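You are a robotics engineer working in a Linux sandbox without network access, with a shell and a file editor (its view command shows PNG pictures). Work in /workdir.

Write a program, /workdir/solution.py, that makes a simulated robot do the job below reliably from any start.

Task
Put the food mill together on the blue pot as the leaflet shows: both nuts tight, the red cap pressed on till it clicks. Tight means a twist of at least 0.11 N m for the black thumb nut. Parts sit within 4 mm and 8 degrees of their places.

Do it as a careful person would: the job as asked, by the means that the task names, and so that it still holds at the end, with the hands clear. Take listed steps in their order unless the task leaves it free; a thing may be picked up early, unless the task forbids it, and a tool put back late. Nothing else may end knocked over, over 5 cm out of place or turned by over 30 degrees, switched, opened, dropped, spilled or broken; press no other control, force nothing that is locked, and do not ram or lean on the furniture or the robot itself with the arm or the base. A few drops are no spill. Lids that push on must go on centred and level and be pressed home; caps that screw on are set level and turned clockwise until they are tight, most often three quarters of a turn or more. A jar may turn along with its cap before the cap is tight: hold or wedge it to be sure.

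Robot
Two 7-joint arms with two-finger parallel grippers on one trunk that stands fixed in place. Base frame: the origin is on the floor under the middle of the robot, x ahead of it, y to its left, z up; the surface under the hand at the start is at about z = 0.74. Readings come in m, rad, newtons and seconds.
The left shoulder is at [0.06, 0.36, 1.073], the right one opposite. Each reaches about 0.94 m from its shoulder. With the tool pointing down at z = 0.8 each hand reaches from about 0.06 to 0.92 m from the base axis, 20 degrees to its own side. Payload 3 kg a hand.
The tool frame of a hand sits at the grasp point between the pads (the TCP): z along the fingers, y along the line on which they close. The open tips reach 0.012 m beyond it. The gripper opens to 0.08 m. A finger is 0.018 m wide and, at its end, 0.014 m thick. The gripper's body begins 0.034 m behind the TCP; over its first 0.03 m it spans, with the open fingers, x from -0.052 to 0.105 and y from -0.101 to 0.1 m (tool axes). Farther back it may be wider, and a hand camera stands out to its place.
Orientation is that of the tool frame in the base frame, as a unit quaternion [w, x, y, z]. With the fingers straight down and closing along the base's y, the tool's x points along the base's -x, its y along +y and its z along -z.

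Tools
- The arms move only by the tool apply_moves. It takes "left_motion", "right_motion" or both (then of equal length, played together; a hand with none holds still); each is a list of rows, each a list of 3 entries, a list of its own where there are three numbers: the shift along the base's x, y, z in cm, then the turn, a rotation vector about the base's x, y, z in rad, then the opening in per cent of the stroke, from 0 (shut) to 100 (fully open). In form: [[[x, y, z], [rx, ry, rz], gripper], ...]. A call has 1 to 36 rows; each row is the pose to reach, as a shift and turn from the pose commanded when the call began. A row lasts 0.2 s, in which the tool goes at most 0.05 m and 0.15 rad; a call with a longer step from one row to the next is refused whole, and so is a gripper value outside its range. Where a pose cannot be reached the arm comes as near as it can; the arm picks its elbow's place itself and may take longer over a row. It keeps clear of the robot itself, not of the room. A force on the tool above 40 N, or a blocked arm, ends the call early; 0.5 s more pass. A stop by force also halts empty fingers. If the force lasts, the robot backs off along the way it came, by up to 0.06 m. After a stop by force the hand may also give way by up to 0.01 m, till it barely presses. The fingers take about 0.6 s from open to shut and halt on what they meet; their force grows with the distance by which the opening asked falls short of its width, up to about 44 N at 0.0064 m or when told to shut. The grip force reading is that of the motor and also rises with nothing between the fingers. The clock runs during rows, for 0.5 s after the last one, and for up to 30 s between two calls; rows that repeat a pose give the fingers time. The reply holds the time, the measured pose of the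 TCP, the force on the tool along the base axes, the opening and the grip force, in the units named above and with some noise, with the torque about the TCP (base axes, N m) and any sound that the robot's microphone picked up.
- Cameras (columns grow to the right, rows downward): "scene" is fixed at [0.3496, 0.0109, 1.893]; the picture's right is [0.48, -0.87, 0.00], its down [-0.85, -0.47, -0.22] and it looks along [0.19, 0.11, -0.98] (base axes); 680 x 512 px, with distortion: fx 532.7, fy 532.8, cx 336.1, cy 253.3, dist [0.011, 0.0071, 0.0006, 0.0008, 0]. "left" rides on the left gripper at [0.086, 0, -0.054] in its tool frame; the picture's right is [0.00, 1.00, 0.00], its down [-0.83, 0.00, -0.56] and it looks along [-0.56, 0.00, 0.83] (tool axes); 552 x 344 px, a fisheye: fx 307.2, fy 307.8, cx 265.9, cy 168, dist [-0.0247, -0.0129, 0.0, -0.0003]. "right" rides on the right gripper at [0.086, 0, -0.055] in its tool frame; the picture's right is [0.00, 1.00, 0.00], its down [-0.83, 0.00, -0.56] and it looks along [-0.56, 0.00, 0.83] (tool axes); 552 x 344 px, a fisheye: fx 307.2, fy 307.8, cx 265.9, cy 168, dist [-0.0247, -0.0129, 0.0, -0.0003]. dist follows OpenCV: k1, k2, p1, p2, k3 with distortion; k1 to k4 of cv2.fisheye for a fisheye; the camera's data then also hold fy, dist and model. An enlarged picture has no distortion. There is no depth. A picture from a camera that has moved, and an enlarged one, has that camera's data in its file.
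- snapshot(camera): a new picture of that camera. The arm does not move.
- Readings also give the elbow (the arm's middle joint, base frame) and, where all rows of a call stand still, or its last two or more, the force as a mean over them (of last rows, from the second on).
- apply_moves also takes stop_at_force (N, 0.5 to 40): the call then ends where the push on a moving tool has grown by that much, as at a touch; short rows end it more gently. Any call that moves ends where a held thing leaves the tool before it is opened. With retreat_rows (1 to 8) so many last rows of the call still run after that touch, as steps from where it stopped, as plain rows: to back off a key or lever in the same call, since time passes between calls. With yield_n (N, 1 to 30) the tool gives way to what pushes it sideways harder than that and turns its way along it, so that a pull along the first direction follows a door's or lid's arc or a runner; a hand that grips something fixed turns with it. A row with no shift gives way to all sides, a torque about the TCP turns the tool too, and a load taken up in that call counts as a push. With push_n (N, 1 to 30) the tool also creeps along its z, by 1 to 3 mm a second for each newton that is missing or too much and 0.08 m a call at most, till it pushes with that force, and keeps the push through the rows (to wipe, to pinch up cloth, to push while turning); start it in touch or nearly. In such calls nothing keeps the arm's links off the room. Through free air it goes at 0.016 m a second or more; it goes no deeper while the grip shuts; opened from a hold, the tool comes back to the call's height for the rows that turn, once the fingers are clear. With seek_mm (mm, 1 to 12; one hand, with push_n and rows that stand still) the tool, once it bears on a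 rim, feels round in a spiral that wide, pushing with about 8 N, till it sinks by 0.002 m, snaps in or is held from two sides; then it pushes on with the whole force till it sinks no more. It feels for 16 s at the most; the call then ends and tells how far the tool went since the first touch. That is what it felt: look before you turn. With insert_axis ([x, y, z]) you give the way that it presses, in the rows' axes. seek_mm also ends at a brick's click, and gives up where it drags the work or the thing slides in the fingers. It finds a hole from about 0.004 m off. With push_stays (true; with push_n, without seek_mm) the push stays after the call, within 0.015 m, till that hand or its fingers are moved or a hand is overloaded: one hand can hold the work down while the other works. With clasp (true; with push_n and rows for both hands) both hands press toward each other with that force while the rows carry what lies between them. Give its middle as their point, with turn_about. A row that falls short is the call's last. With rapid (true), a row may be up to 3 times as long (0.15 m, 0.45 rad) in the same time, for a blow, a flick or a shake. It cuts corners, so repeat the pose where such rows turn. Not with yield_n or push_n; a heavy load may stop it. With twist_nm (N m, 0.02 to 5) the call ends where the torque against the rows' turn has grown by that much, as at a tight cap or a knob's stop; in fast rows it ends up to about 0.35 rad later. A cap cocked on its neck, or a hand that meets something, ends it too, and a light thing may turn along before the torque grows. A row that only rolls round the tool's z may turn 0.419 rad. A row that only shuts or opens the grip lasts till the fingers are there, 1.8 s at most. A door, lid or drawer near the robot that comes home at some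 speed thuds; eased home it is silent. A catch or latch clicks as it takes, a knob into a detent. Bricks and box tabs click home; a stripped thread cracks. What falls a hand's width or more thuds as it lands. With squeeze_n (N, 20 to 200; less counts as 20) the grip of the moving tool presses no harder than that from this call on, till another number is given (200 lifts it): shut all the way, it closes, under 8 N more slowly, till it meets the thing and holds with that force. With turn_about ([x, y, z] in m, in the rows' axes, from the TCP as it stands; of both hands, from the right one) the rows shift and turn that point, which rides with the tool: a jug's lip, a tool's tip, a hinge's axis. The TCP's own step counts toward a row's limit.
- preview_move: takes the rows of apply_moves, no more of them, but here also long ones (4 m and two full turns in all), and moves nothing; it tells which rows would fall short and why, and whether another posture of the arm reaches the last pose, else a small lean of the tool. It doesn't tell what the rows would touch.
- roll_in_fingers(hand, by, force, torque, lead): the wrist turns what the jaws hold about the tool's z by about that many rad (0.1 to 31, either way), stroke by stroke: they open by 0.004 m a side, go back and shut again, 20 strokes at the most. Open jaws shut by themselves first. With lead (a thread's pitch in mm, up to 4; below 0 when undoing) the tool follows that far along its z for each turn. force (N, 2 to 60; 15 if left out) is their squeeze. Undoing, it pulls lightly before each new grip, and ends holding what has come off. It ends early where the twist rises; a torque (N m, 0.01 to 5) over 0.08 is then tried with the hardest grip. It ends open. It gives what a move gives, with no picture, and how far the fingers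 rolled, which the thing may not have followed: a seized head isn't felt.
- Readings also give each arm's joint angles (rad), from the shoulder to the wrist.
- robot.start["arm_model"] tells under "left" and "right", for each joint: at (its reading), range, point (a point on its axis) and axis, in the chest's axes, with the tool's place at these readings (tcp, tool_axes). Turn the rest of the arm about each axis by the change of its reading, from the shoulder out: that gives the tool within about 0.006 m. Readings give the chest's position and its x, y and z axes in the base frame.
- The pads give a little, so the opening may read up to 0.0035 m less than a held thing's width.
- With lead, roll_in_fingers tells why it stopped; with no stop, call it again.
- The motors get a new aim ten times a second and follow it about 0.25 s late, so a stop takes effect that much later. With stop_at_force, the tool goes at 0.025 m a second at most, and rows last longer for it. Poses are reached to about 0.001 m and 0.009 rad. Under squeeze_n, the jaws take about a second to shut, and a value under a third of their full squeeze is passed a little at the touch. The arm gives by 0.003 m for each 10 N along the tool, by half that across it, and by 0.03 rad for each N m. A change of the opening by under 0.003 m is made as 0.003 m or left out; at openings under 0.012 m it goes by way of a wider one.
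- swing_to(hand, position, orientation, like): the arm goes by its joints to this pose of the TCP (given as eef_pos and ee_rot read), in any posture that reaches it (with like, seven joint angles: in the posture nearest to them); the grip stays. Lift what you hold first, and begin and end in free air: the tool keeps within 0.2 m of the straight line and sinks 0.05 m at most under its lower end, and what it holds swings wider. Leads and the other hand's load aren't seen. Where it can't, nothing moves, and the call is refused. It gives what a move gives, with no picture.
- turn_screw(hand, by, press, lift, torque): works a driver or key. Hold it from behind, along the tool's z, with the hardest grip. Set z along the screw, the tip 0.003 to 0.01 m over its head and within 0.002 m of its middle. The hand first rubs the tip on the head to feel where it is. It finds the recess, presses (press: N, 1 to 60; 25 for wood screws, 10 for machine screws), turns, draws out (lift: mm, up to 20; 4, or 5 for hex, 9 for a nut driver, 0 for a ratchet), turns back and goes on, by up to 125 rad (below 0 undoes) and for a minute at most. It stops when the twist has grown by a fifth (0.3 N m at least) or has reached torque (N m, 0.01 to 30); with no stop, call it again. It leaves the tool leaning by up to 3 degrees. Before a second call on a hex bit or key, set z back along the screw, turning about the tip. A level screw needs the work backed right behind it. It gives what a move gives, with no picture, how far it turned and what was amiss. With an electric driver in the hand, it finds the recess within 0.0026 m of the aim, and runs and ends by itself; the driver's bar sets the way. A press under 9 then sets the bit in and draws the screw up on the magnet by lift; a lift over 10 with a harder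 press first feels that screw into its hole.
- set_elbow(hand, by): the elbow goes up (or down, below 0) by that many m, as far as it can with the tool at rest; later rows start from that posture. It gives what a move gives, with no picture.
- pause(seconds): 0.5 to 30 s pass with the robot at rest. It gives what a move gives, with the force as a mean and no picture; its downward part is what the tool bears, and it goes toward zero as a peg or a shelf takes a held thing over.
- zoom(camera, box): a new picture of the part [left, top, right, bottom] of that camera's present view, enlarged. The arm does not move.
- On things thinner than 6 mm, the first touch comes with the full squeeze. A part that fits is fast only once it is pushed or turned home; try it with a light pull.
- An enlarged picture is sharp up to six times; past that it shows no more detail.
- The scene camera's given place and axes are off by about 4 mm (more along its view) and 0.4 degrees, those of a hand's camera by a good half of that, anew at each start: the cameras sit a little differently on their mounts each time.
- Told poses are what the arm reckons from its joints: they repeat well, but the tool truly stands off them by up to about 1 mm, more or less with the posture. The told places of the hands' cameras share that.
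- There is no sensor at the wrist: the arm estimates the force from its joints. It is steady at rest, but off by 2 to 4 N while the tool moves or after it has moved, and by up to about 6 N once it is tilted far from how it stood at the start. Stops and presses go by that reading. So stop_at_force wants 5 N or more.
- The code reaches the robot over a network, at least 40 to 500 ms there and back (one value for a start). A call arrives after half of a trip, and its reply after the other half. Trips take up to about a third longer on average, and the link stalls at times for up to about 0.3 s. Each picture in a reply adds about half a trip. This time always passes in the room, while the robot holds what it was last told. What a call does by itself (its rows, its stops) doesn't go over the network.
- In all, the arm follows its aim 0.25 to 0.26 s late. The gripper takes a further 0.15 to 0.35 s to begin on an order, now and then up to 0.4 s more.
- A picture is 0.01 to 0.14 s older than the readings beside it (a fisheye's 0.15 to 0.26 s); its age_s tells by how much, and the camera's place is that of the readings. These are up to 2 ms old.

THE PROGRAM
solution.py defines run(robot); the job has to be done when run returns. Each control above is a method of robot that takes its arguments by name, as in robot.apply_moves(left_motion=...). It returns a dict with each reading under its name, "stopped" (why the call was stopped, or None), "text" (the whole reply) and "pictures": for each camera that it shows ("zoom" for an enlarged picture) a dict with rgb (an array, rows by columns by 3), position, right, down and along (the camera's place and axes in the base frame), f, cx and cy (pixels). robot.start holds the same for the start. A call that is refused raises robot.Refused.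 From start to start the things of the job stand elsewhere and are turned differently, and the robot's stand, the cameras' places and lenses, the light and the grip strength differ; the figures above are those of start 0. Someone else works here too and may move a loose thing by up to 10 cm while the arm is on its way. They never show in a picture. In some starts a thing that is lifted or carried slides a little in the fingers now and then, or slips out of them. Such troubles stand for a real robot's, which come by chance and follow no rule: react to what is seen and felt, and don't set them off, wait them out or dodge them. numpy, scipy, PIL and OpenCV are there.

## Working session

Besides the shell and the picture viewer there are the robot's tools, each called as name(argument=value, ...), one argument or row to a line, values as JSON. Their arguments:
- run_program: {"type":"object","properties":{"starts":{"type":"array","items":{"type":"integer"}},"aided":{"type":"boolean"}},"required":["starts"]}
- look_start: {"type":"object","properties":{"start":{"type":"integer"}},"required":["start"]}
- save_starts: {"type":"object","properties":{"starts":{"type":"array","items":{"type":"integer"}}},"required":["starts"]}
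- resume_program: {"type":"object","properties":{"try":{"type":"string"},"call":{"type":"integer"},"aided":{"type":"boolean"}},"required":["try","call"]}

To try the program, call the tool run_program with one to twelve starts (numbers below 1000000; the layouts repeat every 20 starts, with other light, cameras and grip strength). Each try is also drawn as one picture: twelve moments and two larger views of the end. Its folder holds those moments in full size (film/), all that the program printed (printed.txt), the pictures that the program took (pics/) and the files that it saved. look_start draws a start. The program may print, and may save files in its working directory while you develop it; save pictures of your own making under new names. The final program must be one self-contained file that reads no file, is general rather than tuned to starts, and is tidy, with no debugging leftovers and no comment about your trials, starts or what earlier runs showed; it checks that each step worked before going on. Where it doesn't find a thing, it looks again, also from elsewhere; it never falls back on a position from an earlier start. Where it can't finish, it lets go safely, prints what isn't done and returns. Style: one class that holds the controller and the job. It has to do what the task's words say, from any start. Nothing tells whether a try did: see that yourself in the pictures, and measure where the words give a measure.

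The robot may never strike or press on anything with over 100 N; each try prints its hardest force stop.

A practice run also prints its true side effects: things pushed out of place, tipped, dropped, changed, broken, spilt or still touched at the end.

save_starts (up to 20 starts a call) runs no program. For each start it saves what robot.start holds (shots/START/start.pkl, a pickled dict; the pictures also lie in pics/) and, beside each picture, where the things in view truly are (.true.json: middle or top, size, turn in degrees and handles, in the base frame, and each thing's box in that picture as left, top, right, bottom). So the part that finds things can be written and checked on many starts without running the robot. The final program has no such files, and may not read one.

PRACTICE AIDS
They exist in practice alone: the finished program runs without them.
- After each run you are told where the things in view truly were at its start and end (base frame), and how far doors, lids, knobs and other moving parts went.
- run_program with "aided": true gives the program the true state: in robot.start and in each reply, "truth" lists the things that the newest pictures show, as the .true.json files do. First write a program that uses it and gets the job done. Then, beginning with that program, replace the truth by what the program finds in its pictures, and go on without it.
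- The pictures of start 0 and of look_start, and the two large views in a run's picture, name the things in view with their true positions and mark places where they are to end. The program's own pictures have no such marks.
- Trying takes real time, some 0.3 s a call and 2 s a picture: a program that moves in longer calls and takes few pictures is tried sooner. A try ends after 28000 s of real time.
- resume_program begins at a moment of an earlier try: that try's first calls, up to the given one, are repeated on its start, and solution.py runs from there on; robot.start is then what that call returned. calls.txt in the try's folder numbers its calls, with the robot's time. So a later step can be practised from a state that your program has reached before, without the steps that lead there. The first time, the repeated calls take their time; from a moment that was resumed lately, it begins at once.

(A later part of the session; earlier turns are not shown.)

```bash
cd /workdir; sed -n 1,400p src/50_job.py
```

```text
# --------------------------------------------------------------------- job

class FoodMill:
    """Drives the robot through the job. A step that goes wrong raises RuntimeError and is begun again."""

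    def __init__(self, robot):
        self.robot, self.reply = robot, robot.start
        self.lenses = {hand: robot.start["pictures"][hand] for hand in SIDES}
        self.mounts = {hand: inverse(self.tool(hand)) @ told_camera(self.lenses[hand]) for hand in SIDES}
        self.calibrated = set()
        self.openings = {hand: WIDE_OPEN for hand in SIDES}
        self.at = {}
        self.seated = []
        self.free_spots = []
        self.tried = {hand: [] for hand in SIDES}
        self.load = None
        self.clicked = False
        self.pot_slid = np.zeros(2)

    # ------------------------------------------------------------- moving

    def tool(self, hand):
        w, x, y, z = self.reply[hand + "_ee_rot"]
        return pose(self.reply[hand + "_eef_pos"], Rotation.from_quat([x, y, z, w]).as_rotvec())

    def width(self, hand):
        return self.reply[hand + "_gripper_width"]

    def send(self, hand, steps, **options):
        """Play rows of shifts and turns; returns why they were stopped, if they were."""
        percent = float(np.clip(100 * self.openings[hand] / WIDE_OPEN, 0, 100))
        rows = [[(100 * np.asarray(way, float)).tolist(), np.asarray(turn, float).tolist(), percent]
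                for way, turn in steps]
        self.reply = self.robot.apply_moves(**{hand + "_motion": rows}, **options)
        self.clicked |= any(sound in str(self.reply.get("heard")) for sound in ("click", "snap"))
        if self.load and self.width(self.load.hand) < STEPS[self.load.name].width / 2:
            raise RuntimeError(f"the {self.load.name} slipped out of the fingers")
        return self.reply["stopped"]

    def follow(self, hand, poses, batch=22, **options):
        base = self.tool(hand)
        for first in range(0, len(poses), batch):
            part = poses[first:first + batch]
            stopped = self.send(hand, [((at - base)[:3, 3], rotvec(at @ inverse(base))) for at in part], **options)
            if stopped:
                return stopped
            base = part[-1]
        return None

    def go(self, hand, *stations, step=45 * MM, settle=STEADY_ROWS):
        """Move through stations in free air, and stand for so many rows while the arm stops swaying."""
        poses = through(hand, self.tool(hand), stations, step)
        stopped = self.follow(hand, poses + poses[-1:] * settle)
        if stopped or length((self.tool(hand) - stations[-1])[:3, 3]) > 8 * MM:
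            raise RuntimeError(stopped or f"the {hand} arm fell short")

    def home_in(self, hand, goal):
        """Take a pose as exactly as the arm can."""
        for _ in range(4):
            self.go(hand, goal, step=15 * MM)
            if length((self.tool(hand) - goal)[:2, 3]) < 0.25 * MM:
                break

    def feel(self, hand, goal, force=6, step=MM):
        """Move slowly toward a pose; true if the tool met something on the way."""
        way = length((goal - self.tool(hand))[:3, 3])
        poses = leg(hand, self.tool(hand), goal, max(step, way / 33))
        return bool(self.follow(hand, poses + poses[-1:], batch=36, stop_at_force=force))

    def set_opening(self, hand, opening):
        self.openings[hand] = opening
        self.send(hand, [(np.zeros(3), np.zeros(3))])

    def clearance(self, hand, tool, opening, without=None, load=None):
        """The least gap between the hand in a pose, with its load, and all that is known."""
        clouds = [carry(at, shape_of(name).cloud) for name, at in self.at.items()
                  if name != without and apart(at, tool) < 0.3 + 2 * shape_of(name).radius]
        cloud = np.vstack(clouds + [np.zeros((1, 3))])
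        least = length(cloud - wrist_of(hand, tool)).min() - 70 * MM
        cloud = cloud[length(cloud - tool[:3, 3]) < 0.24]
        least = gap(HAND_BODY + finger_solids(opening), carry(inverse(tool), cloud)).min(initial=least)
        if load:
            least = gap(shape_of(load.name).solids, carry(inverse(tool @ load.pose), cloud)).min(initial=least)
        return least

    def has_room(self, hand, tool, load=None):
        """Whether an arm can take a pose, with its open hand and its load well clear of everything."""
        return (np.isfinite(strain(hand, tool))
                and self.clearance(hand, tool, WIDE_OPEN, load and load.name, load) > 12 * MM)

    def travel(self, hand, goal, settle=STEADY_ROWS):
        """Go to a pose over the top of everything, with the other hand out of the way and room for a load to sag."""
        if goal is not PARKS[hand]:
            self.park("right" if hand == "left" else "left")
        start, opening = self.tool(hand), self.openings[hand] or self.width(hand)
        lowest = TABLE + (0.13 if apart(start, goal) > 0.05 else 0.05)
        sagged = shift(z=-SAG if self.load and apart(start, goal) > 0.08 else 0)
        for height in np.arange(max(min(start[2, 3], goal[2, 3]), lowest), 1.2, 0.02):
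            rise, sink = at_height(start, max(height, start[2, 3])), at_height(goal, max(height, goal[2, 3]))
            way = detour(hand, rise, sink)
            if all(self.clearance(hand, sagged @ tool, opening, load=self.load) > 12 * MM
                   for tool in [rise] + through(hand, rise, way + [sink], 25 * MM)[:-1]):
                break
        up, down = ([high] if high[2, 3] > low[2, 3] + MM else [] for high, low in ((rise, start), (sink, goal)))
        self.go(hand, *up, *way, *down, goal, settle=settle)

    def twisted(self, hand):
        """Whether an arm's elbow has wandered far from the top."""
        return abs(self.reply[hand + "_joint angles"][2]) > 0.7

    def park(self, hand):
        """Take an arm aside, and put its elbow back up."""
        if apart(self.tool(hand), PARKS[hand]) > 0.02:
            self.travel(hand, PARKS[hand], settle=0)
        if self.twisted(hand):
            x, y, z, w = Rotation.from_matrix(PARKS[hand][:3, :3]).as_quat().tolist()
            self.reply = self.robot.swing_to(hand=hand, position=PARKS[hand][:3, 3].tolist(),
                                             orientation=[w, x, y, z], like=PARK_JOINTS)

    # ------------------------------------------------------------- seeing

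    def view(self, hand, point, radius, without=None):
        """An enlarged picture of the surroundings of a point."""
        tool, lens = self.tool(hand), self.lenses[hand]
        camera = tool @ self.mounts[hand]
        local = carry(inverse(camera), point)
        half = max(np.arctan2(radius, length(local)) * lens["f"], 46)
        middle, size = fisheye_pixels(lens, local), np.array(lens["rgb"].shape[1::-1])
        low = np.clip(middle - half, 0, size - 92)
        box = np.r_[low, np.clip(middle + half, low + 92, size)]
        picture = self.robot.zoom(camera=hand, box=[int(side) for side in box])["pictures"]["zoom"]
        things = dict(self.at, **({self.load.name: tool @ self.load.pose} if self.load else {}))
        hidden = (without, "leaflet", "hopper" if without in ("bar", "stud 1", "stud 2") else None)
        blockers = [(shape_of(name).solids, at) for name, at in things.items()
                    if name not in hidden and length(at[:2, 3] - point[:2]) < 0.2]
        return make_view(picture, camera, [(finger_solids(self.width(hand)), tool)] + blockers)

    def view_of(self, name, hand, margin):
        part = shape_of(name)
        return self.view(hand, carry(self.at[name], part.middle), max(0.85 * part.radius + margin, 25 * MM), name)

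    def calibrate(self, hand):
        """Find how the camera truly sits, from the finger tips in its picture."""
        tool, opening = self.tool(hand), self.width(hand)
        views = [self.view(hand, carry(tool, (0, side * (opening / 2 + 7 * MM), 0)), 22 * MM) for side in (-1, 1)]
        for view in views:
            view.blockers = []
        seen, quality = fit(finger_shape(opening), tool, views, [7 * MM] * 3 + [0.15 * DEG] * 3,
                            views[0].camera, tries=8000)
        if quality > 0.7:
            self.mounts[hand] = inverse(seen) @ views[0].camera
            self.calibrated.add(hand)

    def refine(self, name, views, *spread, tries=1500):
        """Fit a thing near where it is thought to be; returns the pose and the fit's quality."""
        start = self.at[name]
        part = SHAPES["bar on hopper"] if name == "bar" and name in self.seated else shape_of(name)
        at, quality = fit(part, start, views, spread_of(name, *spread), start @ shift(*shape_of(name).middle), tries)
        return at, quality * looks_like(kind_of(name), at, views[0])

    def identify(self, name, views):
        """Fit a thing whose place is only roughly known; a small loose one may lie any way up."""
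        part, start = shape_of(name), self.at[name]
        best = self.refine(name, views, 4, 5, 3, 15, tries=3000)
        on_table = start[2, 3] < TABLE + 40 * MM
        if best[1] > (0.95 if on_table and kind_of(name) not in TINTS else 0.75):
            return best
        if kind_of(name) not in TINTS or not on_table:
            wider = self.refine(name, views, 8, 8, 18, 15, tries=15000)
            best = wider if wider[1] > best[1] + 0.04 else best
            widest = best if best[1] > 0.75 else self.refine(name, views, 20, 12, 33, 90, tries=100000)
            return widest if widest[1] > max(best[1] + 0.04, 0.75) else best
        middle = np.r_[carry(start, part.middle)[:2], TABLE + BOARD / 2]
        stances = [shift(z=part.middle[2]) @ pitch(turn) for turn in (0, np.pi)]
        stances += [shift(z=11 * MM) @ spin(turn) @ pitch(np.pi / 2) for turn in np.arange(8) * 45 * DEG]
        for number, stance in enumerate(stances):
            if number == 2 and best[1] > 0.75:
                break
            centre = shift(*middle) @ stance
            at, quality = fit(part, centre @ shift(*-part.middle), views,
                              spread_of(name, 9, 9, 8 if number < 2 else 26, 15), centre, 6000)
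            if quality > best[1] + 0.04 and looks_like(kind_of(name), at, views[0]):
                best = at, quality
        return best

    def viewpoints(self, name):
        """Hands, each with a pair of poses from which to look at a thing, the nearest first."""
        part = shape_of(name)
        middle = carry(self.at[name], part.middle)
        found = []
        for hand in SIDES:
            bearing = azimuth(hand, middle)
            for turn in (0, -1.1, 1.1):
                for back in (0, 0.05, 0.1, 0.15):
                    tool = (shift(*middle) @ spin(bearing) @ shift(-back, 0, 0.09 + part.radius)
                            @ spin(turn) @ TOOL_DOWN)
                    aside = LOOK_ASIDE * (levelled(self.at[name]) if name == "bar" else tool)[:2, 1]
                    pair = [shift(*side * aside) @ tool for side in (1, -1)]
                    if all(self.has_room(hand, station) for station in pair):
                        cost = length(middle - SHOULDERS[hand]) + apart(tool, self.tool(hand)) + abs(turn) / 10
                        found.append((cost + 3 * back, hand, pair))
                        break
        return [(hand, pair) for _, hand, pair in sorted(found, key=lambda entry: entry[0])]

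    def inspect(self, name):
        """Look closely at a thing where it is thought to be; true if it is there."""
        for hand, pair in self.viewpoints(name)[:2]:
            self.openings[hand], views = WIDE_OPEN, []
            for station in pair:
                self.travel(hand, station)
                views.append(self.view_of(name, hand, 22 * MM))
            at, quality = self.identify(name, views)
            if quality > 0.57:
                self.at[name] = levelled(at) if tilt_of(at) < 2.5 * DEG else at
                return True
        return False

    def search_for(self, name):
        """Survey the table, twice if need be, and inspect the likeliest places; true if the thing is at one."""
        for offset in (0.03, -0.03):
            table, false_leads = self.survey(offset), []
            while name in self.at:
                if self.inspect(name):
                    return True
                false_leads.append(self.at.pop(name))
                if len(false_leads) < 3:
                    self.note_best_match(table, name, false_leads)
        return False

    def locate(self, name):
        """Make sure of a thing's pose, searching the table if it isn't where it was."""
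        if name in self.at and self.inspect(name):
            return
        last_seen, found = self.at.pop(name, None), False
        try:
            found = self.search_for(name)
        finally:
            if not found and last_seen is not None:
                self.at[name] = last_seen
        if not found:
            raise RuntimeError(f"the {name} is nowhere to be seen")

    def find_mill(self):
        """Look for the mill as far as it is built; its parts have moved as one."""
        name = next((name for name in ("bar", "hopper") if name in self.seated), "pot")
        before = self.at.get(name, np.eye(4))
        covered = name == "pot" and "hopper" in self.at and apart(self.at["hopper"], before) < 0.06
        if covered and self.inspect("hopper"):
            return
        self.locate(name)
        turn = wrap(yaw_of(self.at[name]) - yaw_of(before), np.pi)
        self.note_mill_moved(pose(np.r_[self.at[name][:2, 3], 0], turn * UP) @ shift(*-before[:2, 3]), name)
        if name != "pot":
            if not self.sits(name):
                raise RuntimeError(f"the {name} has come off its seat")
            self.at[name] = at_height(self.at[name], before[2, 3])

    def note_mill_moved(self, change, without=None):
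        for name in {*self.seated, "stud 1", "stud 2"} & set(self.at) - {without}:
            self.at[name] = change @ self.at[name]

    def note_studs(self):
        for number in "12":
            self.at["stud " + number] = self.at["bar"] @ STEPS["nut " + number].seat

    def update(self, name, views, roughly):
        """Note a thing's pose anew. A stud that doesn't show well stays where the bar puts it."""
        kind = kind_of(name)
        if kind == "stud":
            spread = (2, 1, 0.1, 0)
        elif roughly:
            spread = (5, 2, 4, 15) if kind in TINTS else (5, 2, 1, 5)
        else:
            spread = (1.5, 1, 0.5, 1)
        at, quality = self.refine(name, views, *spread, tries=3000 if roughly else 1500)
        if quality > 0.45:
            self.at[name] = at
        elif kind != "stud":
            raise RuntimeError(f"the {name} is no longer where it was")

    def look_around(self, hand, names, station):
        """Fit things, and the load, to views from both sides, and again with one from the middle.

        station(side) gives the tool's pose before it is moved to that side.
        """
        sightings = {name: [] for name in names}
        for side in (1, -1, 0):
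            tool = station(side)
            tool = shift(*side * LOOK_ASIDE * tool[:2, 1]) @ tool
            if side and not np.isfinite(strain(hand, tool)):
                tool = shift(*(SHOULDERS[hand] - tool[:3, 3])[:2] * 0.05) @ tool
            self.travel(hand, tool)
            if self.load and side >= 0:
                self.measure_load()
            for name, views in sightings.items():
                views.append(self.view_of(name, hand, 10 * MM))
                if name in ("paddle", "disc"):
                    top = carry(self.at[name], (0, 0, shape_of(name).height))
                    views.append(self.view(hand, top, 25 * MM, name))
                if side <= 0:
                    self.update(name, views, roughly=side < 0)
                if name == "bar":
                    self.note_studs()

    def survey(self, offset=0.0):
        """Fly both cameras over the table and note where the loose things are."""
        shots = []
        for hand, lanes in (("right", (-0.32, -0.10)), ("left", (0.12, 0.34, 0.56))):
            stations = [(0.40, 22), (0.55, 22), (0.65, 3)]
            self.openings[hand] = WIDE_OPEN
            for y in lanes:
                for x, lean in stations:
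                    tool = pitch(lean * DEG) @ TOOL_DOWN
                    tool[:3, 3] = (x + offset / 2, y + offset, 1.12) - (tool @ self.mounts[hand])[:3, 3]
                    self.travel(hand, tool, settle=1)
                    if hand not in self.calibrated:
                        self.calibrate(hand)
                    shots.append((hand, self.robot.snapshot(camera=hand)["pictures"][hand], self.tool(hand)))
                stations.reverse()
        table = table_map([(picture, tool @ self.mounts[hand]) for hand, picture, tool in shots],
                          (0.2, -0.62), (1.02, 0.8))
        self.at = {name: self.at[name] for name in self.seated if name in self.at}
        for name in ("leaflet", "hopper", "pot", "bar", "crank", "disc", "cap", "nut 1", "nut 2",
                     "paddle", "sleeve", "bush"):
            if name not in self.at:
                self.note_best_match(table, name)
        self.free_spots = free_spots(table, [at[:2, 3] for name, at in self.at.items() if name != "leaflet"],
                                     self.free_spots)
        return table

    def note_best_match(self, table, name, false_leads=()):
        kind, part = kind_of(name), shape_of(name)
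        matches = [] if kind in ("nut", "cap") else outline_matches(table, kind)
        matches = [match for match in matches if match[0] > {"leaflet": 0.25, "sleeve": 0.3, "bush": 0.3}.get(kind, 0)]
        for _, at in matches + (tint_matches(table, kind) if kind in TINTS else []):
            middle = carry(at, part.middle)[:2]
            taken = any(length(carry(there, shape_of(other).cloud)[:, :2] - middle).min() < 11 * MM
                        for other, there in self.at.items()
                        if (other, kind) != ("paddle", "bush") and not {name, other} <= set(self.seated))
            if not taken and not any(apart(at, lead) < 10 * MM for lead in false_leads):
                self.at[name] = at
                return

    # ----------------------------------------------------------- planning

    def lift_for(self, name):
        """How far a part has to go straight up to come free."""
        return STEPS[name].entry + 5 * MM if self.at[name][2, 3] > TABLE + 40 * MM else 15 * MM

    def grasps(self, name, most_pitch):
        """Ways to take a part, as (cost, hand, tool pose in the part's frame, pitch), the best first."""
        at, part, opening = self.at[name], shape_of(name), STEPS[name].width + FINGER_PLAY
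        floor = max(TABLE, carry(at, part.cloud)[:, 2].min() - MM)
        tips = np.array([(x, y, FINGER_TIP) for x in (-9 * MM, 9 * MM) for y in (-0.03, 0.03)])
        found = []
        for grasp, angle, extra in ways_to_hold(name, at):
            grasp = grasp @ shift(z=-np.clip(floor + 2 * MM - carry(at @ grasp, tips)[:, 2].min(), 0, 3 * MM))
            tool = at @ grasp
            if abs(angle) > most_pitch or carry(tool, HAND_CORNERS)[:, 2].min() < TABLE + BOARD + 1.5 * MM:
                continue
            if gap(HAND_BODY + finger_solids(opening), carry(inverse(grasp), part.cloud)).min() < MM:
                continue
            hover = tool @ shift(z=-PICK_GAP)
            stations = [tool, shift(z=self.lift_for(name)) @ tool] + [shift(z=rise) @ hover for rise in (0, 0.05, 0.1)]
            for hand in SIDES:
                cost, around = extra + max(strain(hand, tool), strain(hand, hover)), np.inf
                for station in stations:
                    if np.isfinite(cost) and around > MM:
                        around = min(around, self.clearance(hand, station, opening, without=name))
                cost += 3 * sum(apart(tool, tried) < 6 * MM and length(rotvec(inverse(tried) @ tool)) < 25 * DEG
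                                for tried in self.tried[hand])
                if np.isfinite(cost) and around > MM:
                    found.append((cost + max(0, 1 - around / (20 * MM)) * 2, hand, grasp, angle))
        return sorted(found, key=lambda entry: entry[0])

    def upright_grasp(self, name, height, opening, turn_step=30 * DEG):
        """The easiest hand and upright tool pose, in the part's frame, on the axis of a seated part."""
        found = []
        for hand in SIDES:
            for turn in np.arange(0, 2 * np.pi, turn_step):
                grasp = shift(z=height) @ spin(turn) @ TOOL_DOWN
                tool = levelled(self.at[name]) @ grasp
                around = self.clearance(hand, tool, opening, without=name)
                found.append((strain(hand, tool) + max(0, 1 - around / (5 * MM)), hand, grasp))
        return min(found, key=lambda entry: entry[0])[1:]

    def seat(self, name, yaw=0.0):
        """Where a part belongs, turned as near to a yaw as the leaflet allows."""
        spec = STEPS[name]
        entry = (self.at[spec.base] @ spec.seat @ shift(z=spec.entry))[:3, 3]
        if spec.guide in self.at:
            guide = self.at[spec.guide]
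            entry[:2] = carry(guide, (0, 0, entry[2] - guide[2, 3]))[:2]
        if name in ("paddle", "bar", "crank"):
            wanted = yaw_of(self.at["paddle"]) + np.pi / 2 if name == "crank" else yaw_of(self.at["hopper"])
            yaw += wrap(wanted - yaw, np.pi)
        return pose(entry - spec.entry * UP, yaw * UP)
```

```bash
cd /workdir; sed -n 400,770p src/50_job.py
```

```text
    def plan_fitting(self, name):
        """The hand, grasp and final yaw with which a part can go straight to its seat, if any."""
        spec, best = STEPS[name], (np.inf, None)
        yaws = {round(wrap(yaw_of(self.seat(name, yaw))), 3) for yaw in np.arange(24) * 15 * DEG}
        if name == "hopper":
            yaws = azimuth("left", self.at["pot"][:3, 3]) + np.array([-105, -90, -75, 75, 90, 105]) * DEG
        seats = [(yaw, self.seat(name, yaw)) for yaw in sorted(yaws)]
        for cost, hand, grasp, angle in self.grasps(name, 25 * DEG):
            cost += abs(angle) / (15 * DEG) + handicap(name, grasp)
            if cost >= best[0]:
                continue
            options = [(max(strain(hand, seat @ shift(z=rise) @ grasp) for rise in (0, spec.entry + 0.08)), yaw, seat)
                       for yaw, seat in seats]
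            for extra, yaw, seat in sorted(options, key=lambda entry: entry[0]):
                if cost + extra >= best[0]:
                    break
                tool = seat @ shift(z=spec.drop) @ grasp
                if self.clearance(hand, tool, spec.width + 10 * MM, without=name) > 0.7 * MM:
                    best = cost + extra, (hand, grasp, yaw)
        return best[1]

    def resting_spots(self, name, origin):
        """Free spots for a part within the left hand's reach, each with a cost, the best first."""
        radius = length(shape_of(name).cloud[:, :2]).max()
        others = np.vstack([carry(at, shape_of(other).cloud)[:, :2] for other, at in self.at.items() if other != name])
        found = []
        for spot, flat in self.free_spots:
            room = length(others - spot).min() - radius
            cost = strain("left", pose(np.r_[spot, TABLE], azimuth("left", spot) * UP) @ TOOL_DOWN)
            cost += length(spot - origin[:2, 3]) + max(0, 1 - room / 0.07) + max(0, 1 - flat / (radius + 0.02))
            if np.isfinite(cost):
                found.append((cost, spot))
        return sorted(found, key=lambda entry: entry[0])

    def plan_transfer(self, name):
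        """The hand, grasp and resting pose, if any, that make a part easier to take: nearer, upright, or turned."""
        part, best = shape_of(name), (np.inf, None)
        spots = self.resting_spots(name, self.at[name])[:40:2]
        for cost, hand, grasp, angle in self.grasps(name, np.pi):
            tilt, extra = release_tilt(name, angle)
            cost += extra
            load = SimpleNamespace(name=name, pose=inverse(grasp))
            stance = pose(turn=grasp[:3, 1] * tilt)
            stance[2, 3] = TABLE - carry(stance, part.cloud)[:, 2].min()
            for extra, spot in spots:
                for heading in np.arange(12) * 30 * DEG * (cost + extra < best[0]):
                    rest = shift(*spot) @ spin(heading) @ stance
                    total = cost + extra + strain(hand, rest @ grasp)
                    if name == "crank":
                        total += strain("left", levelled(rest) @ TOOL_DOWN)
                    if total < best[0] and self.has_room(hand, rest @ grasp, load):
                        best = total, (hand, grasp, rest)
        return best[1]

    def plan_slide(self, slide):
        """The hand and grasp on the hopper's rim, if any, for a slide of the mill; held at its side, it swivels."""
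        best = np.inf, None
        for cost, hand, grasp, _ in self.grasps("hopper", 0):
            tool = self.at["hopper"] @ grasp
            x, y = (tool - self.at["hopper"])[:2, 3]
            cost += 3 * abs(np.sin(np.arctan2(y, x) - np.arctan2(slide[1], slide[0])))
            end = shift(*slide) @ tool
            if (cost < best[0] and np.isfinite(strain(hand, end))
                    and self.clearance(hand, end, 20 * MM, without="hopper") > 5 * MM):
                best = cost, (hand, grasp)
        return best[1]

    # ----------------------------------------------------------- handling

    def close_on(self, name, hand, tool, width):
        """Bring the open fingers down around a part, and shut them. A board's edge may stop them a little high."""
        for play in (FINGER_PLAY, FINGER_PLAY / 3):
            self.openings[hand] = width + play
            self.go(hand, tool @ shift(z=-28 * MM), step=15 * MM, settle=1)
            self.feel(hand, tool, force=8, step=3 * MM)
            arrived = length((self.tool(hand) - tool)[:3, 3]) < (7 if kind_of(name) in TINTS else 4) * MM
            if arrived:
                self.set_opening(hand, 0)
                break
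        if not arrived or not -2.5 * MM < self.width(hand) - width < (5 if name == "crank" else 2.5) * MM:
            self.let_go(name, hand)
            raise RuntimeError(f"the fingers missed the {name}")

    def let_go(self, name, hand):
        """Open as wide as there is room for, and draw back."""
        openings = STEPS[name].width + np.array([36, 26, 16]) * MM
        roomy = [wide for wide in openings if self.clearance(hand, self.tool(hand), wide, without=name) > 3 * MM]
        self.set_opening(hand, max(roomy, default=STEPS[name].width + 11 * MM))
        self.go(hand, self.tool(hand) @ shift(z=-PICK_GAP), step=15 * MM, settle=0)

    def approach(self, name, hand, grasp):
        """Hover at a part and look once more at how it lies."""
        self.openings[hand] = STEPS[name].width + FINGER_PLAY + 20 * MM * (name != "hopper")
        self.travel(hand, self.at[name] @ grasp @ shift(z=-PICK_GAP))
        at, quality = self.refine(name, [self.view_of(name, hand, 12 * MM)], 4, 3,
                                  1.5 if tilt_of(self.at[name]) < 35 * DEG else 4, 3)
        if quality < 0.5:
            raise RuntimeError(f"the {name} is no longer where it was")
        self.at[name] = levelled(at) if tilt_of(self.at[name]) < 2.5 * DEG else at

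    def pick(self, name, hand, grasp):
        self.tried[hand].append(self.at[name] @ grasp)
        self.approach(name, hand, grasp)
        self.close_on(name, hand, self.at[name] @ grasp, STEPS[name].width)
        self.clicked = False
        lifted, at = shift(z=self.lift_for(name)) @ self.tool(hand), self.at.pop(name)
        self.load = SimpleNamespace(name=name, hand=hand, pose=inverse(self.tool(hand)) @ at, origin=at)
        self.go(hand, lifted, lifted @ shift(z=-PICK_GAP), step=10 * MM, settle=0)

    def measure_load(self):
        """Find how the part lies in the fingers. One that only the widest search finds is about to fall."""
        load = self.load
        tool, part = self.tool(load.hand), shape_of(load.name)
        start = tool @ load.pose
        view = self.view(load.hand, carry(start, part.middle), max(0.9 * part.radius, 35 * MM), load.name)
        closing = start[:3, :3].T @ tool[:3, 1]
        frame = pose(tool[:3, 3], rotvec(start @ spin(np.arctan2(closing[1], closing[0]) - np.pi / 2)))
        fits = (fit(part, start, [view], spread, tool if load.name == "hopper" else frame, tries)
                for spread, tries in slip_searches(load.name))
        at, quality = next(fits)
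        for wider in (next(fits), next(fits)):
            if wider[1] > quality + 0.04:
                at, quality = wider
        firm = quality >= 0.5
        if not firm:
            at, quality = next(fits)
        if firm or quality > 0.6:
            load.pose = inverse(tool) @ at
        if not firm:
            raise RuntimeError(f"the {load.name} doesn't lie in the fingers as it should")

    def release(self):
        load, self.load = self.load, None
        self.at[load.name] = self.tool(load.hand) @ load.pose
        self.let_go(load.name, load.hand)

    def set_down(self, rest):
        """Lower the load onto the table or a board, and let it go; by feel, as it may have slid in the fingers."""
        hand, tool = self.load.hand, rest @ inverse(self.load.pose)
        self.travel(hand, shift(z=0.09) @ tool, settle=0)
        self.feel(hand, shift(z=BOARD + 12 * MM) @ tool, force=9)
        self.feel(hand, shift(z=-2 * MM) @ tool)
        self.release()

    def over(self, name, grasp, height=0.0):
        """The upright tool's pose at a height over its grasp on a seated part."""
        point = carry(self.at[name], grasp[:3, 3])
        return pose(point + height * UP, rotvec(levelled(self.at[name]) @ grasp))

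    def over_seat(self, yaw, height):
        """The tool's pose that holds the load at a height over its seat."""
        return self.seat(self.load.name, yaw) @ shift(z=height) @ inverse(self.load.pose)

    def line_up(self, yaw):
        """Bring the load over its seat, and measure both."""
        name = self.load.name
        spec = STEPS[name]
        top = max(carry(self.at[other], shape_of(other).cloud)[:, 2].max() for other in self.seated)
        high = max(spec.entry + 2 * LOOK_GAP, top + LOOK_GAP - self.seat(name)[2, 3])
        heights = {1: high + SAG, -1: high, 0: spec.entry + LOOK_GAP}
        self.look_around(self.load.hand, filter(None, (spec.base, spec.guide)),
                         lambda side: self.over_seat(yaw, heights[side]))

    def insert(self, yaw, nudge):
        """Lower the load onto its seat by feel, trying a nudge to each side where it catches; true once it is down."""
        hand, spec = self.load.hand, STEPS[self.load.name]
        height = spec.entry
        for way in NUDGES @ self.tool(hand)[:2, :2].T:
            self.home_in(hand, shift(*nudge * way) @ self.over_seat(yaw, height + 2.5 * MM))
            bottom = self.over_seat(yaw, spec.drop or -1.5 * MM)
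            self.feel(hand, at_height(self.tool(hand), bottom[2, 3]))
            height = (self.tool(hand) - self.over_seat(yaw, 0))[2, 3]
            if height < spec.drop + 2.5 * MM:
                return True
        self.go(hand, self.over_seat(yaw, spec.entry + LOOK_GAP), step=10 * MM, settle=0)
        return False

    def eccentricity(self, paddle):
        """The horizontal way from the hopper's axis to the paddle's shoulder."""
        return (carry(paddle, (0, 0, 62 * MM)) - carry(self.at["hopper"], (0, 0, 60 * MM)))[:2]

    def drag_to_middle(self, hand, paddle):
        """With the paddle in the fingers, slide it and the disc to the hopper's axis."""
        change = shift(*-self.eccentricity(paddle))
        self.home_in(hand, change @ self.tool(hand))
        for name in {"disc", "paddle", "sleeve"} & set(self.seated):
            self.at[name] = change @ self.at[name]

    def put_in_place(self, yaw):
        """Fit the load to its seat and let it go."""
        name, hand = self.load.name, self.load.hand
        for nudge in (0.7 * MM, 1.2 * MM):
            self.line_up(yaw)
            if self.insert(yaw, nudge):
                if name == "paddle":
                    self.go(hand, shift(z=MM) @ self.tool(hand), settle=0)
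                    self.drag_to_middle(hand, self.tool(hand) @ self.load.pose)
                self.release()
                return
            if name == "bar" and length(self.eccentricity(self.at["paddle"])) > 0.8 * MM:
                break
        raise RuntimeError(f"the {name} won't go into its place")

    def sits(self, name, rise=None):
        """Whether a part, as last seen, is on its seat or no more than a rise over it."""
        at = self.at[name]
        error = inverse(self.seat(name, yaw_of(at))) @ at
        return (length(error[:2, 3]) < 7 * MM and -5 * MM < error[2, 3] < (rise or STEPS[name].drop + 2.5 * MM)
                and length(rotvec(error)) < {"nut": 25, "crank": 10, "cap": 10}.get(kind_of(name), 5) * DEG)

    # -------------------------------------------------------------- steps

    def install(self, name):
        """Bring a part to its seat, by way of a better spot if need be, until it is seen to sit."""
        self.seated = [other for other in self.seated if other != name]
        if name == "bar" and (name not in self.at or apart(self.at[name], self.at["hopper"]) > 0.05):
            self.centre_paddle()
        for attempt in range(6):
            for hand in filter(self.twisted, SIDES):
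                self.park(hand)
            self.locate(name)
            if self.sits(name):
                self.seated.append(name)
                return
            for planner, finish in ((self.plan_fitting, self.put_in_place), (self.plan_transfer, self.set_down)):
                plan = planner(name)
                if plan:
                    hand, grasp, goal = plan
                    self.pick(name, hand, grasp)
                    finish(goal)
                    break
            else:
                self.make_room(name, (0, 50, -50)[attempt % 3] * DEG)
        raise RuntimeError(f"the {name} doesn't stay in its place")

    def make_room(self, name, veer):
        """Slide the mill by its rim a little away from a part that no hand can get at."""
        away = carry(spin(veer), (self.at["pot"] - self.at[name])[:3, 3])[:2]
        slide = POT_PLAY * away / length(away) - self.pot_slid
        plan = "hopper" in self.seated and 0.07 < length(away) < 0.25 and self.plan_slide(slide)
        if not plan:
            raise RuntimeError(f"no hand can take the {name}")
        hand, grasp = plan
        self.approach("hopper", hand, grasp)
        self.close_on("hopper", hand, self.at["hopper"] @ grasp, STEPS["hopper"].width)
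        start = self.tool(hand)
        self.feel(hand, shift(*slide) @ start, force=15)
        felt = (self.tool(hand) - start)[:2, 3]
        self.pot_slid += felt
        self.note_mill_moved(shift(*felt))
        expected = self.at["pot"]
        self.let_go("hopper", hand)
        self.find_mill()
        self.pot_slid += (self.at["pot"] - expected)[:2, 3]

    def centre_paddle(self):
        """The bar only passes the paddle's shoulder if that is in the middle; take it there by its square."""
        hand, grasp = self.upright_grasp("paddle", 76 * MM, 0.03, 90 * DEG)
        self.openings[hand] = 0.05
        self.look_around(hand, ("hopper", "paddle"), lambda side: self.over("paddle", grasp, PICK_GAP))
        if length(self.eccentricity(self.at["paddle"])) > 0.5 * MM:
            self.close_on("paddle", hand, self.over("paddle", grasp), 6.6 * MM)
            self.drag_to_middle(hand, self.at["paddle"])
            self.let_go("paddle", hand)

    def tighten(self, name):
        """Screw a nut down until the torque no longer turns it, and see that it bears on the bar."""
        spec = STEPS[name]
        hand, grasp = self.upright_grasp(name, spec.grip, spec.width + FINGER_PLAY)
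        self.openings[hand] = 0.06
        self.look_around(hand, [name], lambda side: self.over(name, grasp, 28 * MM))
        self.close_on(name, hand, self.over(name, grasp), spec.width)
        twists = 0
        for _ in range(6):
            self.reply = self.robot.roll_in_fingers(hand=hand, by=20, force=15, torque=NUT_TORQUE, lead=1)
            stopped = self.reply["stopped"] or ""
            twists = twists + 1 if "torque asked" in stopped else 0
            if twists == 2 or (stopped and not twists):
                break
        self.let_go(name, hand)
        self.find_mill()
        if twists < 2:
            raise RuntimeError(f"{name} isn't tight yet")
        self.at[name] = at_height(self.at[name], self.seat(name)[2, 3])
        self.look_around(hand, [name], lambda side: self.over(name, grasp, 28 * MM))
        if not self.sits(name, 2 * MM):
            raise RuntimeError(f"{name} doesn't bear on the bar")

    def press_cap(self, name):
        """Press the cap down with the shut finger tips, harder each time, until it clicks."""
        hand, grasp = self.upright_grasp(name, shape_of(name).height + FINGER_TIP, 0)
        self.openings[hand] = 0
        for force in CAP_FORCES:
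            self.travel(hand, self.over(name, grasp, 8 * MM))
            self.feel(hand, self.over(name, grasp, -15 * MM), force)
            if self.clicked:
                break
        self.travel(hand, self.over(name, grasp, PICK_GAP), settle=0)
        self.openings[hand] = 0.06
        self.look_around(hand, [name], lambda side: self.over(name, grasp, PICK_GAP))
        if not self.sits(name, (3.7 if self.clicked else 1) * MM):
            raise RuntimeError("the cap hasn't clicked home")

    def free_hands(self):
        """Put a load on a free spot, or else back where it was, and open the fingers."""
        load = self.load
        if load and self.width(load.hand) > STEPS[load.name].width / 2:
            foot = np.r_[load.origin[:2, 3], carry(load.origin, shape_of(load.name).cloud)[:, 2].min()]
            rests = (shift(*np.r_[spot, TABLE] - foot) @ load.origin
                     for _, spot in self.resting_spots(load.name, load.origin))
            self.set_down(next((rest for rest in rests if self.has_room(load.hand, rest @ inverse(load.pose), load)),
                               load.origin))
        elif load:
            fell = self.tool(load.hand) @ load.pose
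            seat = self.seat(load.name, yaw_of(fell))
            self.load, self.at[load.name] = None, seat if apart(fell, seat) < 0.08 else load.origin
        for hand in SIDES:
            if self.openings[hand] == 0:
                self.set_opening(hand, self.width(hand) + 30 * MM)

    def recover(self):
        self.free_hands()
        self.find_mill()

    def do_step(self, name):
        """Find the pot, or fit a part and make it fast."""
        if name == "pot":
            self.survey()
            self.locate(name)
            self.seated.append(name)
            return
        self.install(name)
        if kind_of(name) == "nut":
            self.tighten(name)
        if name == "cap":
            self.press_cap(name)

    def persist(self, name):
        """Try a step until it has worked; false if it never does."""
        for attempt in range(12):
            try:
                if attempt:
                    self.recover()
                self.do_step(name)
                return True
            except (RuntimeError, self.robot.Refused) as trouble:
                print(f"{name}: {trouble}")
        return False

    def withdraw(self):
        """Put down whatever is still held, and take both hands away."""
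        for action in (self.free_hands, lambda: self.park("left"), lambda: self.park("right")):
            try:
                action()
            except (RuntimeError, self.robot.Refused) as trouble:
                print(f"taking the hands away: {trouble}")

    def assemble(self):
        """Do the steps in their order, as far as they can be done."""
        steps = ["pot", *STEPS]
        while steps and self.persist(steps[0]):
            steps.pop(0)
        self.withdraw()
        print("not done: " + ", ".join(steps) if steps else "the food mill is together")


def run(robot):
    FoodMill(robot).assemble()
```

```bash
cd /workdir; cat dev/hooks.py dev/fresh.py dev/lg.sh dev/ed.py; cat dev/stress4.py; ls runs | tail -30; ls runs/047_start206 runs/048_start206 | head -40
```

```text
# ======================= DEV HOOKS =======================
import pickle, time, os, traceback
np.set_printoptions(precision=1, suppress=True, linewidth=200)
LOG = open('log.txt', 'w')
_print = print
def log(*a): _print(*a, file=LOG, flush=True)
TROUBLES = [0]; MAX_TROUBLES = 25
class Enough(BaseException): pass
def print(*a):
    _print(*a); log('!!', *a); TROUBLES[0] += 1
    if TROUBLES[0] == MAX_TROUBLES: raise Enough()
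class Spy:
    def __init__(s, r): s.r = r; s.n = 0; s.truth = r.start.get('truth', []); s.start = r.start; s.Refused = r.Refused; s.t = 0
    def __getattr__(s, k):
        f = getattr(s.r, k)
        def g(**kw):
            r = f(**kw); s.n += 1; s.t = r.get('t', s.t)
            if r.get('truth'): s.truth = r['truth']
            extra = [x for x in r['text'].split('\n') if not x.startswith(('left_', 'right_', 'chest', 't:', 'left joints', 'right joints', 'stops so', 'stopped in'))]
            if k not in ('zoom', 'snapshot'):
                h = s.h = kw.get('hand') or ('left' if 'left_motion' in kw else 'right' if 'right_motion' in kw else vars(s).get('h', 'left'))
                o = {a: b for a, b in kw.items() if 'motion' not in a}
                if r.get('stopped'): extra.append('STOP ' + str(r['stopped'])[:80])
                if r.get('heard'): extra.append('HEARD ' + repr(r['heard']))
                if o or extra or VERBOSE: log(f'    #{s.n} t={s.t} {h[0]}', np.array(r[h + '_eef_pos']) * 1000, 'w', r[h + '_gripper_width'], 'F', r[h + '_ft_force'], 'M', r[h + '_ft_torque'], o or '', ' | '.join(extra)[:300])
            return r
        return g
VERBOSE = False
_fit = fit; NF = [0]; CUR = {}
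def overlay(part, at, view):
    im = view.rgb.copy(); im = (im * min(3.0, max(1.0, 110 / max(np.median(im), 1)))).clip(0, 255).astype(np.uint8); vis = visible(part, at, view)
    if vis.sum() < 1: return im
    px, n = project(part.edges[vis], at[None], view); off, c = nearest_edges(view, px[0], n[0], 2.5)
    for p, nn, o, cc in zip(px[0], n[0], off, c):
        t = nn[::-1] * [1, -1] * 2.0
        cv2.line(im, tuple(((p - t) * 16).astype(int)), tuple(((p + t) * 16).astype(int)), (0, 255, 0) if abs(o) < 1.3 and cc > 0.03 else (255, 0, 255), 1, cv2.LINE_AA, 4)
    return im[::-1, ::-1]
def fit(part, start, views, spread, frame=None, tries=1500):
    t0 = time.process_time(); at, q = _fit(part, start, views, spread, frame, tries); NF[0] += 1
    k = ([k for k, v in SHAPES.items() if v is part] + ['fingers'])[0]; spy = CUR['spy']
    tr = [t for t in spy.truth if t['name'].split()[-1] == k and 'centre' in t]; e = ''
    if tr:
        mid = carry(at, part.middle); t = min(tr, key=lambda t: length(mid - t['centre']))
        e = f"err {(mid - t['centre']) * 1000} T.tilt {t['tilt']} T.yaw {t['yaw']}"
    log(f'  fit{NF[0]} #{spy.n} {k} q={q:.2f} at', at[:3, 3] * 1000, 'moved', (at - start)[:3, 3] * 1000, f'tilt {tilt_of(at) / DEG:.1f} yaw {yaw_of(at) / DEG:.1f}', e, f'{time.process_time() - t0:.1f}s')
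    pickle.dump(dict(kind=k, start=start, spread=spread, frame=frame, tries=tries, at=at, q=q, truth=tr, views=[dict(jpg=cv2.imencode('.jpg', v.rgb, [1, 95])[1], camera=v.camera, f=v.f, centre=v.centre, blockers=v.blockers) for v in views]), open(f'fit{NF[0]:03d}_{k}.pkl', 'wb'))
    ims = [overlay(part, at, v) for v in views]; H = max(i.shape[0] for i in ims)
    cv2.imwrite(f'fit{NF[0]:03d}_{k}.jpg', np.hstack([np.pad(i, ((0, H - i.shape[0]), (0, 0), (0, 0))) for i in ims])[..., ::-1])
    return at, q
def traced(name):
    f = getattr(FoodMill, name)
    def g(self, *a, **k):
        log(f'{name} #{self.robot.n} t={self.robot.t} cpu={time.process_time():.0f}', *[x for x in a if isinstance(x, (str, float))], *(['J', [self.reply[h + '_joint angles'][:3] for h in SIDES]] if name in ('install', 'line_up') else []))
        if name in ('install', 'tighten', 'press_cap', 'line_up', 'insert'):
            pickle.dump({k: v for k, v in vars(self).items() if k not in ('robot', 'reply') and not callable(v)}, open(f'state_{self.robot.n + CUR.get("n0", 0)}_{name}.pkl', 'wb'))
        if name == 'drag_to_middle': log('   ecc drag', self.eccentricity(a[1]) * 1000)
        r = f(self, *a, **k)
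        if name == 'line_up' and self.load.name in ('paddle', 'bar'): log('   ecc', self.eccentricity(self.at['paddle']) * 1000 if self.load.name == 'bar' else (self.at['disc'] - self.at['hopper'])[:2, 3] * 1000)
        if name == 'centre_paddle': log('   ecc after', self.eccentricity(self.at['paddle']) * 1000)
        if name == 'survey': log('   ', {k: (v[:3, 3] * 1000).round().tolist() for k, v in self.at.items()}, len(self.free_spots))
        if name.startswith('plan') and r: log('   ->', r[0], 'pitch/yaw at pick', np.degrees(tool_angles(r[0], self.at[a[0]] @ r[1])[0]), round(np.degrees(tool_angles(r[0], self.at[a[0]] @ r[1])[1])), 'goal', round(np.degrees(r[2])) if np.isscalar(r[2]) else (r[2][:3, 3] * 1000, round(tilt_of(r[2]) / DEG)))
        return r
    setattr(FoodMill, name, g)
for _n in ('survey', 'install', 'pick', 'line_up', 'insert', 'set_down', 'plan_fitting', 'plan_transfer', 'tighten', 'press_cap', 'release', 'centre_paddle', 'drag_to_middle', 'find_mill', 'recover', 'make_room'):
    if hasattr(FoodMill, _n): traced(_n)
def run(robot):
    spy = CUR['spy'] = Spy(robot); t0 = time.time()
    try:
        dev_main(spy)
    except Enough: pass
    except Exception:
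        TROUBLES[0] = 99; log(traceback.format_exc()); print(traceback.format_exc()[-200:])
    TROUBLES[0] = 99; print(f'end t={spy.t} calls={spy.n} cpu={time.process_time():.0f} real={time.time() - t0:.0f}')
def resumed(spy, path):
    m = FoodMill.__new__(FoodMill); m.robot, m.reply = spy, spy.start; vars(m).update(pickle.load(open(path, 'rb'))); vars(m).setdefault('tried', {h: [] for h in SIDES}); vars(m).setdefault('pot_slid', np.zeros(2))
    CUR['n0'] = int(os.path.basename(path).split('_')[1]); m.reply = spy.pause(seconds=0.5); return m
def dev_main(spy): FoodMill(spy).assemble()
def fresh(spy, seated):
    """A FoodMill for a resumed try: the seated parts come from the truth."""
    pics, truth = {}, {}
    for cam in ('left', 'right', 'scene'):
        r = spy.snapshot(camera=cam); pics[cam] = r['pictures'][cam]
        for t in r['truth']: truth[(t['name'], round(t['centre'][0], 2), round(t['centre'][1], 2))] = t
    spy.start = dict(spy.pause(seconds=0.5), pictures=pics)
    m = FoodMill(spy); m.seated = list(seated); T = list(truth.values())
    for name in seated:
        t = max((t for t in T if t['name'].endswith(kind_of(name))), key=lambda t: t['centre'][2])
        m.at[name] = pose((*t['centre'][:2], t['foot_top_z'][0]), (0, 0, t['yaw'] * DEG))
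        if name == 'crank': m.at[name] = m.at[name] @ shift(-0.029)
    if 'bar' in seated:
        if 'nut 1' in seated and apart(m.at['bar'] @ STEPS['nut 1'].seat, m.at['nut 1']) > 0.02: m.at['bar'] = m.at['bar'] @ spin(np.pi)
        m.note_studs()
    for h in SIDES: m.set_opening(h, WIDE_OPEN)
    return m
#!/bin/bash
# lg.sh run pattern before after
grep -n -B${3:-8} -A${4:-8} -m${5:-1} -E "$2" /workdir/runs/$1/log.txt | sed -E "s/\{'stop_at_force': ([0-9]+)\}/sf\1/; s/ T\.tilt/ Tt/; s/ T\.yaw/ Ty/; s/ [0-9.]+s$//; s/ +/ /g" | cut -c1-${W:-250}
def sub(p, *pairs):
    s=open('/workdir/src/'+p).read()
    for a,b in pairs:
        assert s.count(a)==1,(p,a,s.count(a))
        s=s.replace(a,b)
    open('/workdir/src/'+p,'w').write(s)
# drop the disc and the paddle over the hopper from carrying height, several times each
MAX_TROUBLES = 9
def dev_main(spy):
    m = FoodMill(spy)
    seed = int(abs(spy.start['right_eef_pos'][0] * 1e4 + spy.start['left_eef_pos'][1] * 1e5 + spy.start['pictures']['left']['cx'] * 100)); rng = np.random.default_rng(seed)
    lu, sits = m.line_up, m.sits; st = dict(drop=False)
    def line_up(yaw):
        if st['drop']:
            st['drop'] = False; h = m.load.hand; n = m.load.name; a = rng.uniform(0, 7); r = rng.uniform(5, 55)
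            m.travel(h, shift(r * MM * np.cos(a), r * MM * np.sin(a)) @ m.over_seat(yaw, 0.1 if n == 'paddle' else 0.12))
            m.openings[h] = STEPS[n].width + 14 * MM; m.send(h, [(np.zeros(3), np.zeros(3))] * 6)
            spy.snapshot(camera=h)
            t = [t for t in spy.truth if t['name'].endswith(n) and 'centre' in t]
            _print('DROP', n, round(r), [(((np.array(t['centre']) - m.at['hopper'][:3, 3]) * 1000).round().tolist(), t['tilt']) for t in t]); log('DROP', n, r, t)
            m.set_opening(h, 0)
        return lu(yaw)
    m.line_up = line_up
    m.sits = lambda name, rise=None: False if st['drop'] and name == st['name'] else sits(name, rise)
    for name in ('pot', 'hopper', 'disc'): m.persist(name)
    for name in ('paddle',) * 3:
        st.update(drop=True, name=name)
        if not m.persist(name): print('FAILED', name); break
        _print('ok', name, spy.t)
    m.withdraw()
044_start176
045_start164
045_start165
045_start168
045_start171
045_start173
045_start175
045_start179
045_start181
046_start164
046_start165
046_start168
046_start171
046_start173
046_start175
046_start179
046_start181
047_start200
047_start201
047_start202
047_start203
047_start204
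047_start205
047_start206
047_start207
047_start208
047_start209
047_start210
047_start216
048_start206
runs/047_start206:
calls.txt
film
film.png
pics
printed.txt
solution.py

runs/048_start206:
calls.txt
film
film.png
fit001_fingers.jpg
fit001_fingers.pkl
fit002_fingers.jpg
fit002_fingers.pkl
fit003_nut.jpg
fit003_nut.pkl
fit004_nut.jpg
fit004_nut.pkl
fit005_nut.jpg
fit005_nut.pkl
fit006_nut.jpg
fit006_nut.pkl
fit007_nut.jpg
fit007_nut.pkl
fit008_nut.jpg
fit008_nut.pkl
fit009_nut.jpg
fit009_nut.pkl
fit010_nut.jpg
fit010_nut.pkl
fit011_nut.jpg
fit011_nut.pkl
fit012_nut.jpg
fit012_nut.pkl
fit013_nut.jpg
fit013_nut.pkl
fit014_nut.jpg
fit014_nut.pkl
```

```bash
cd /workdir; cat runs/047_start206/printed.txt | head -30; sed -n 270,365p runs/047_start206/calls.txt | cut -c1-220
```

```text
nut 2: the nut 2 slipped out of the fingers
nut 2: the nut 2 is nowhere to be seen
nut 2: the nut 2 is nowhere to be seen
nut 2: the nut 2 is nowhere to be seen
nut 2: the nut 2 is nowhere to be seen
nut 2: the nut 2 is nowhere to be seen
nut 2: the nut 2 is nowhere to be seen
nut 2: the nut 2 is nowhere to be seen
nut 2: the nut 2 is nowhere to be seen
nut 2: the nut 2 is nowhere to be seen
nut 2: the nut 2 is nowhere to be seen
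nut 2: the nut 2 is nowhere to be seen
not done: nut 2, crank, cap
270 681.1 s apply_moves
271 685.0 s apply_moves
272 685.3 s zoom
273 687.8 s apply_moves
274 688.1 s zoom
275 692.0 s apply_moves
276 692.3 s zoom
277 694.8 s apply_moves
278 695.1 s zoom
279 698.4 s apply_moves
280 698.7 s zoom
281 702.8 s apply_moves
282 707.8 s apply_moves
283 708.1 s zoom
284 711.0 s apply_moves
285 711.3 s zoom
286 723.4 s apply_moves
287 723.7 s zoom
288 725.4 s apply_moves
289 728.4 s apply_moves
290 729.9 s apply_moves
291 732.1 s apply_moves
292 735.7 s apply_moves
293 743.4 s apply_moves
294 747.4 s apply_moves
295 748.8 s apply_moves
296 750.1 s apply_moves
297 753.9 s apply_moves
298 758.5 s apply_moves
299 758.8 s zoom
300 761.7 s apply_moves
301 762.0 s zoom
302 772.1 s apply_moves
303 772.4 s zoom
304 775.3 s apply_moves
305 775.8 s zoom
306 784.4 s apply_moves
307 784.7 s snapshot
308 786.8 s apply_moves
309 787.1 s snapshot
310 788.8 s apply_moves
311 789.1 s snapshot
312 791.4 s apply_moves
313 791.7 s snapshot
314 793.5 s apply_moves
315 793.7 s snapshot
316 795.7 s apply_moves
317 796.0 s snapshot
318 799.6 s apply_moves
319 804.2 s swing_to
320 807.6 s apply_moves
321 807.9 s snapshot
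322 810.0 s apply_moves
323 810.3 s snapshot
324 812.1 s apply_moves
325 812.4 s snapshot
326 814.7 s apply_moves
327 815.0 s snapshot
328 816.7 s apply_moves
329 817.0 s snapshot
330 818.9 s apply_moves
331 819.2 s snapshot
332 821.4 s apply_moves
333 821.6 s snapshot
334 823.6 s apply_moves
335 823.9 s snapshot
336 825.6 s apply_moves
337 825.9 s snapshot
338 834.8 s apply_moves
339 839.1 s apply_moves
340 839.4 s zoom
341 842.4 s apply_moves
342 842.6 s zoom
343 853.6 s apply_moves
344 853.9 s zoom
345 855.6 s apply_moves
346 858.6 s apply_moves
347 860.0 s apply_moves
348 862.1 s apply_moves
349 865.2 s apply_moves
350 866.6 s apply_moves
351 870.4 s apply_moves
352 875.4 s apply_moves
353 875.7 s zoom
354 878.2 s apply_moves
355 878.5 s zoom
356 883.5 s apply_moves
357 888.0 s apply_moves
358 888.2 s zoom
359 891.2 s apply_moves
360 891.5 s zoom
361 902.0 s apply_moves
362 902.3 s zoom
363 905.2 s apply_moves
364 905.5 s zoom
365 913.9 s apply_moves
```

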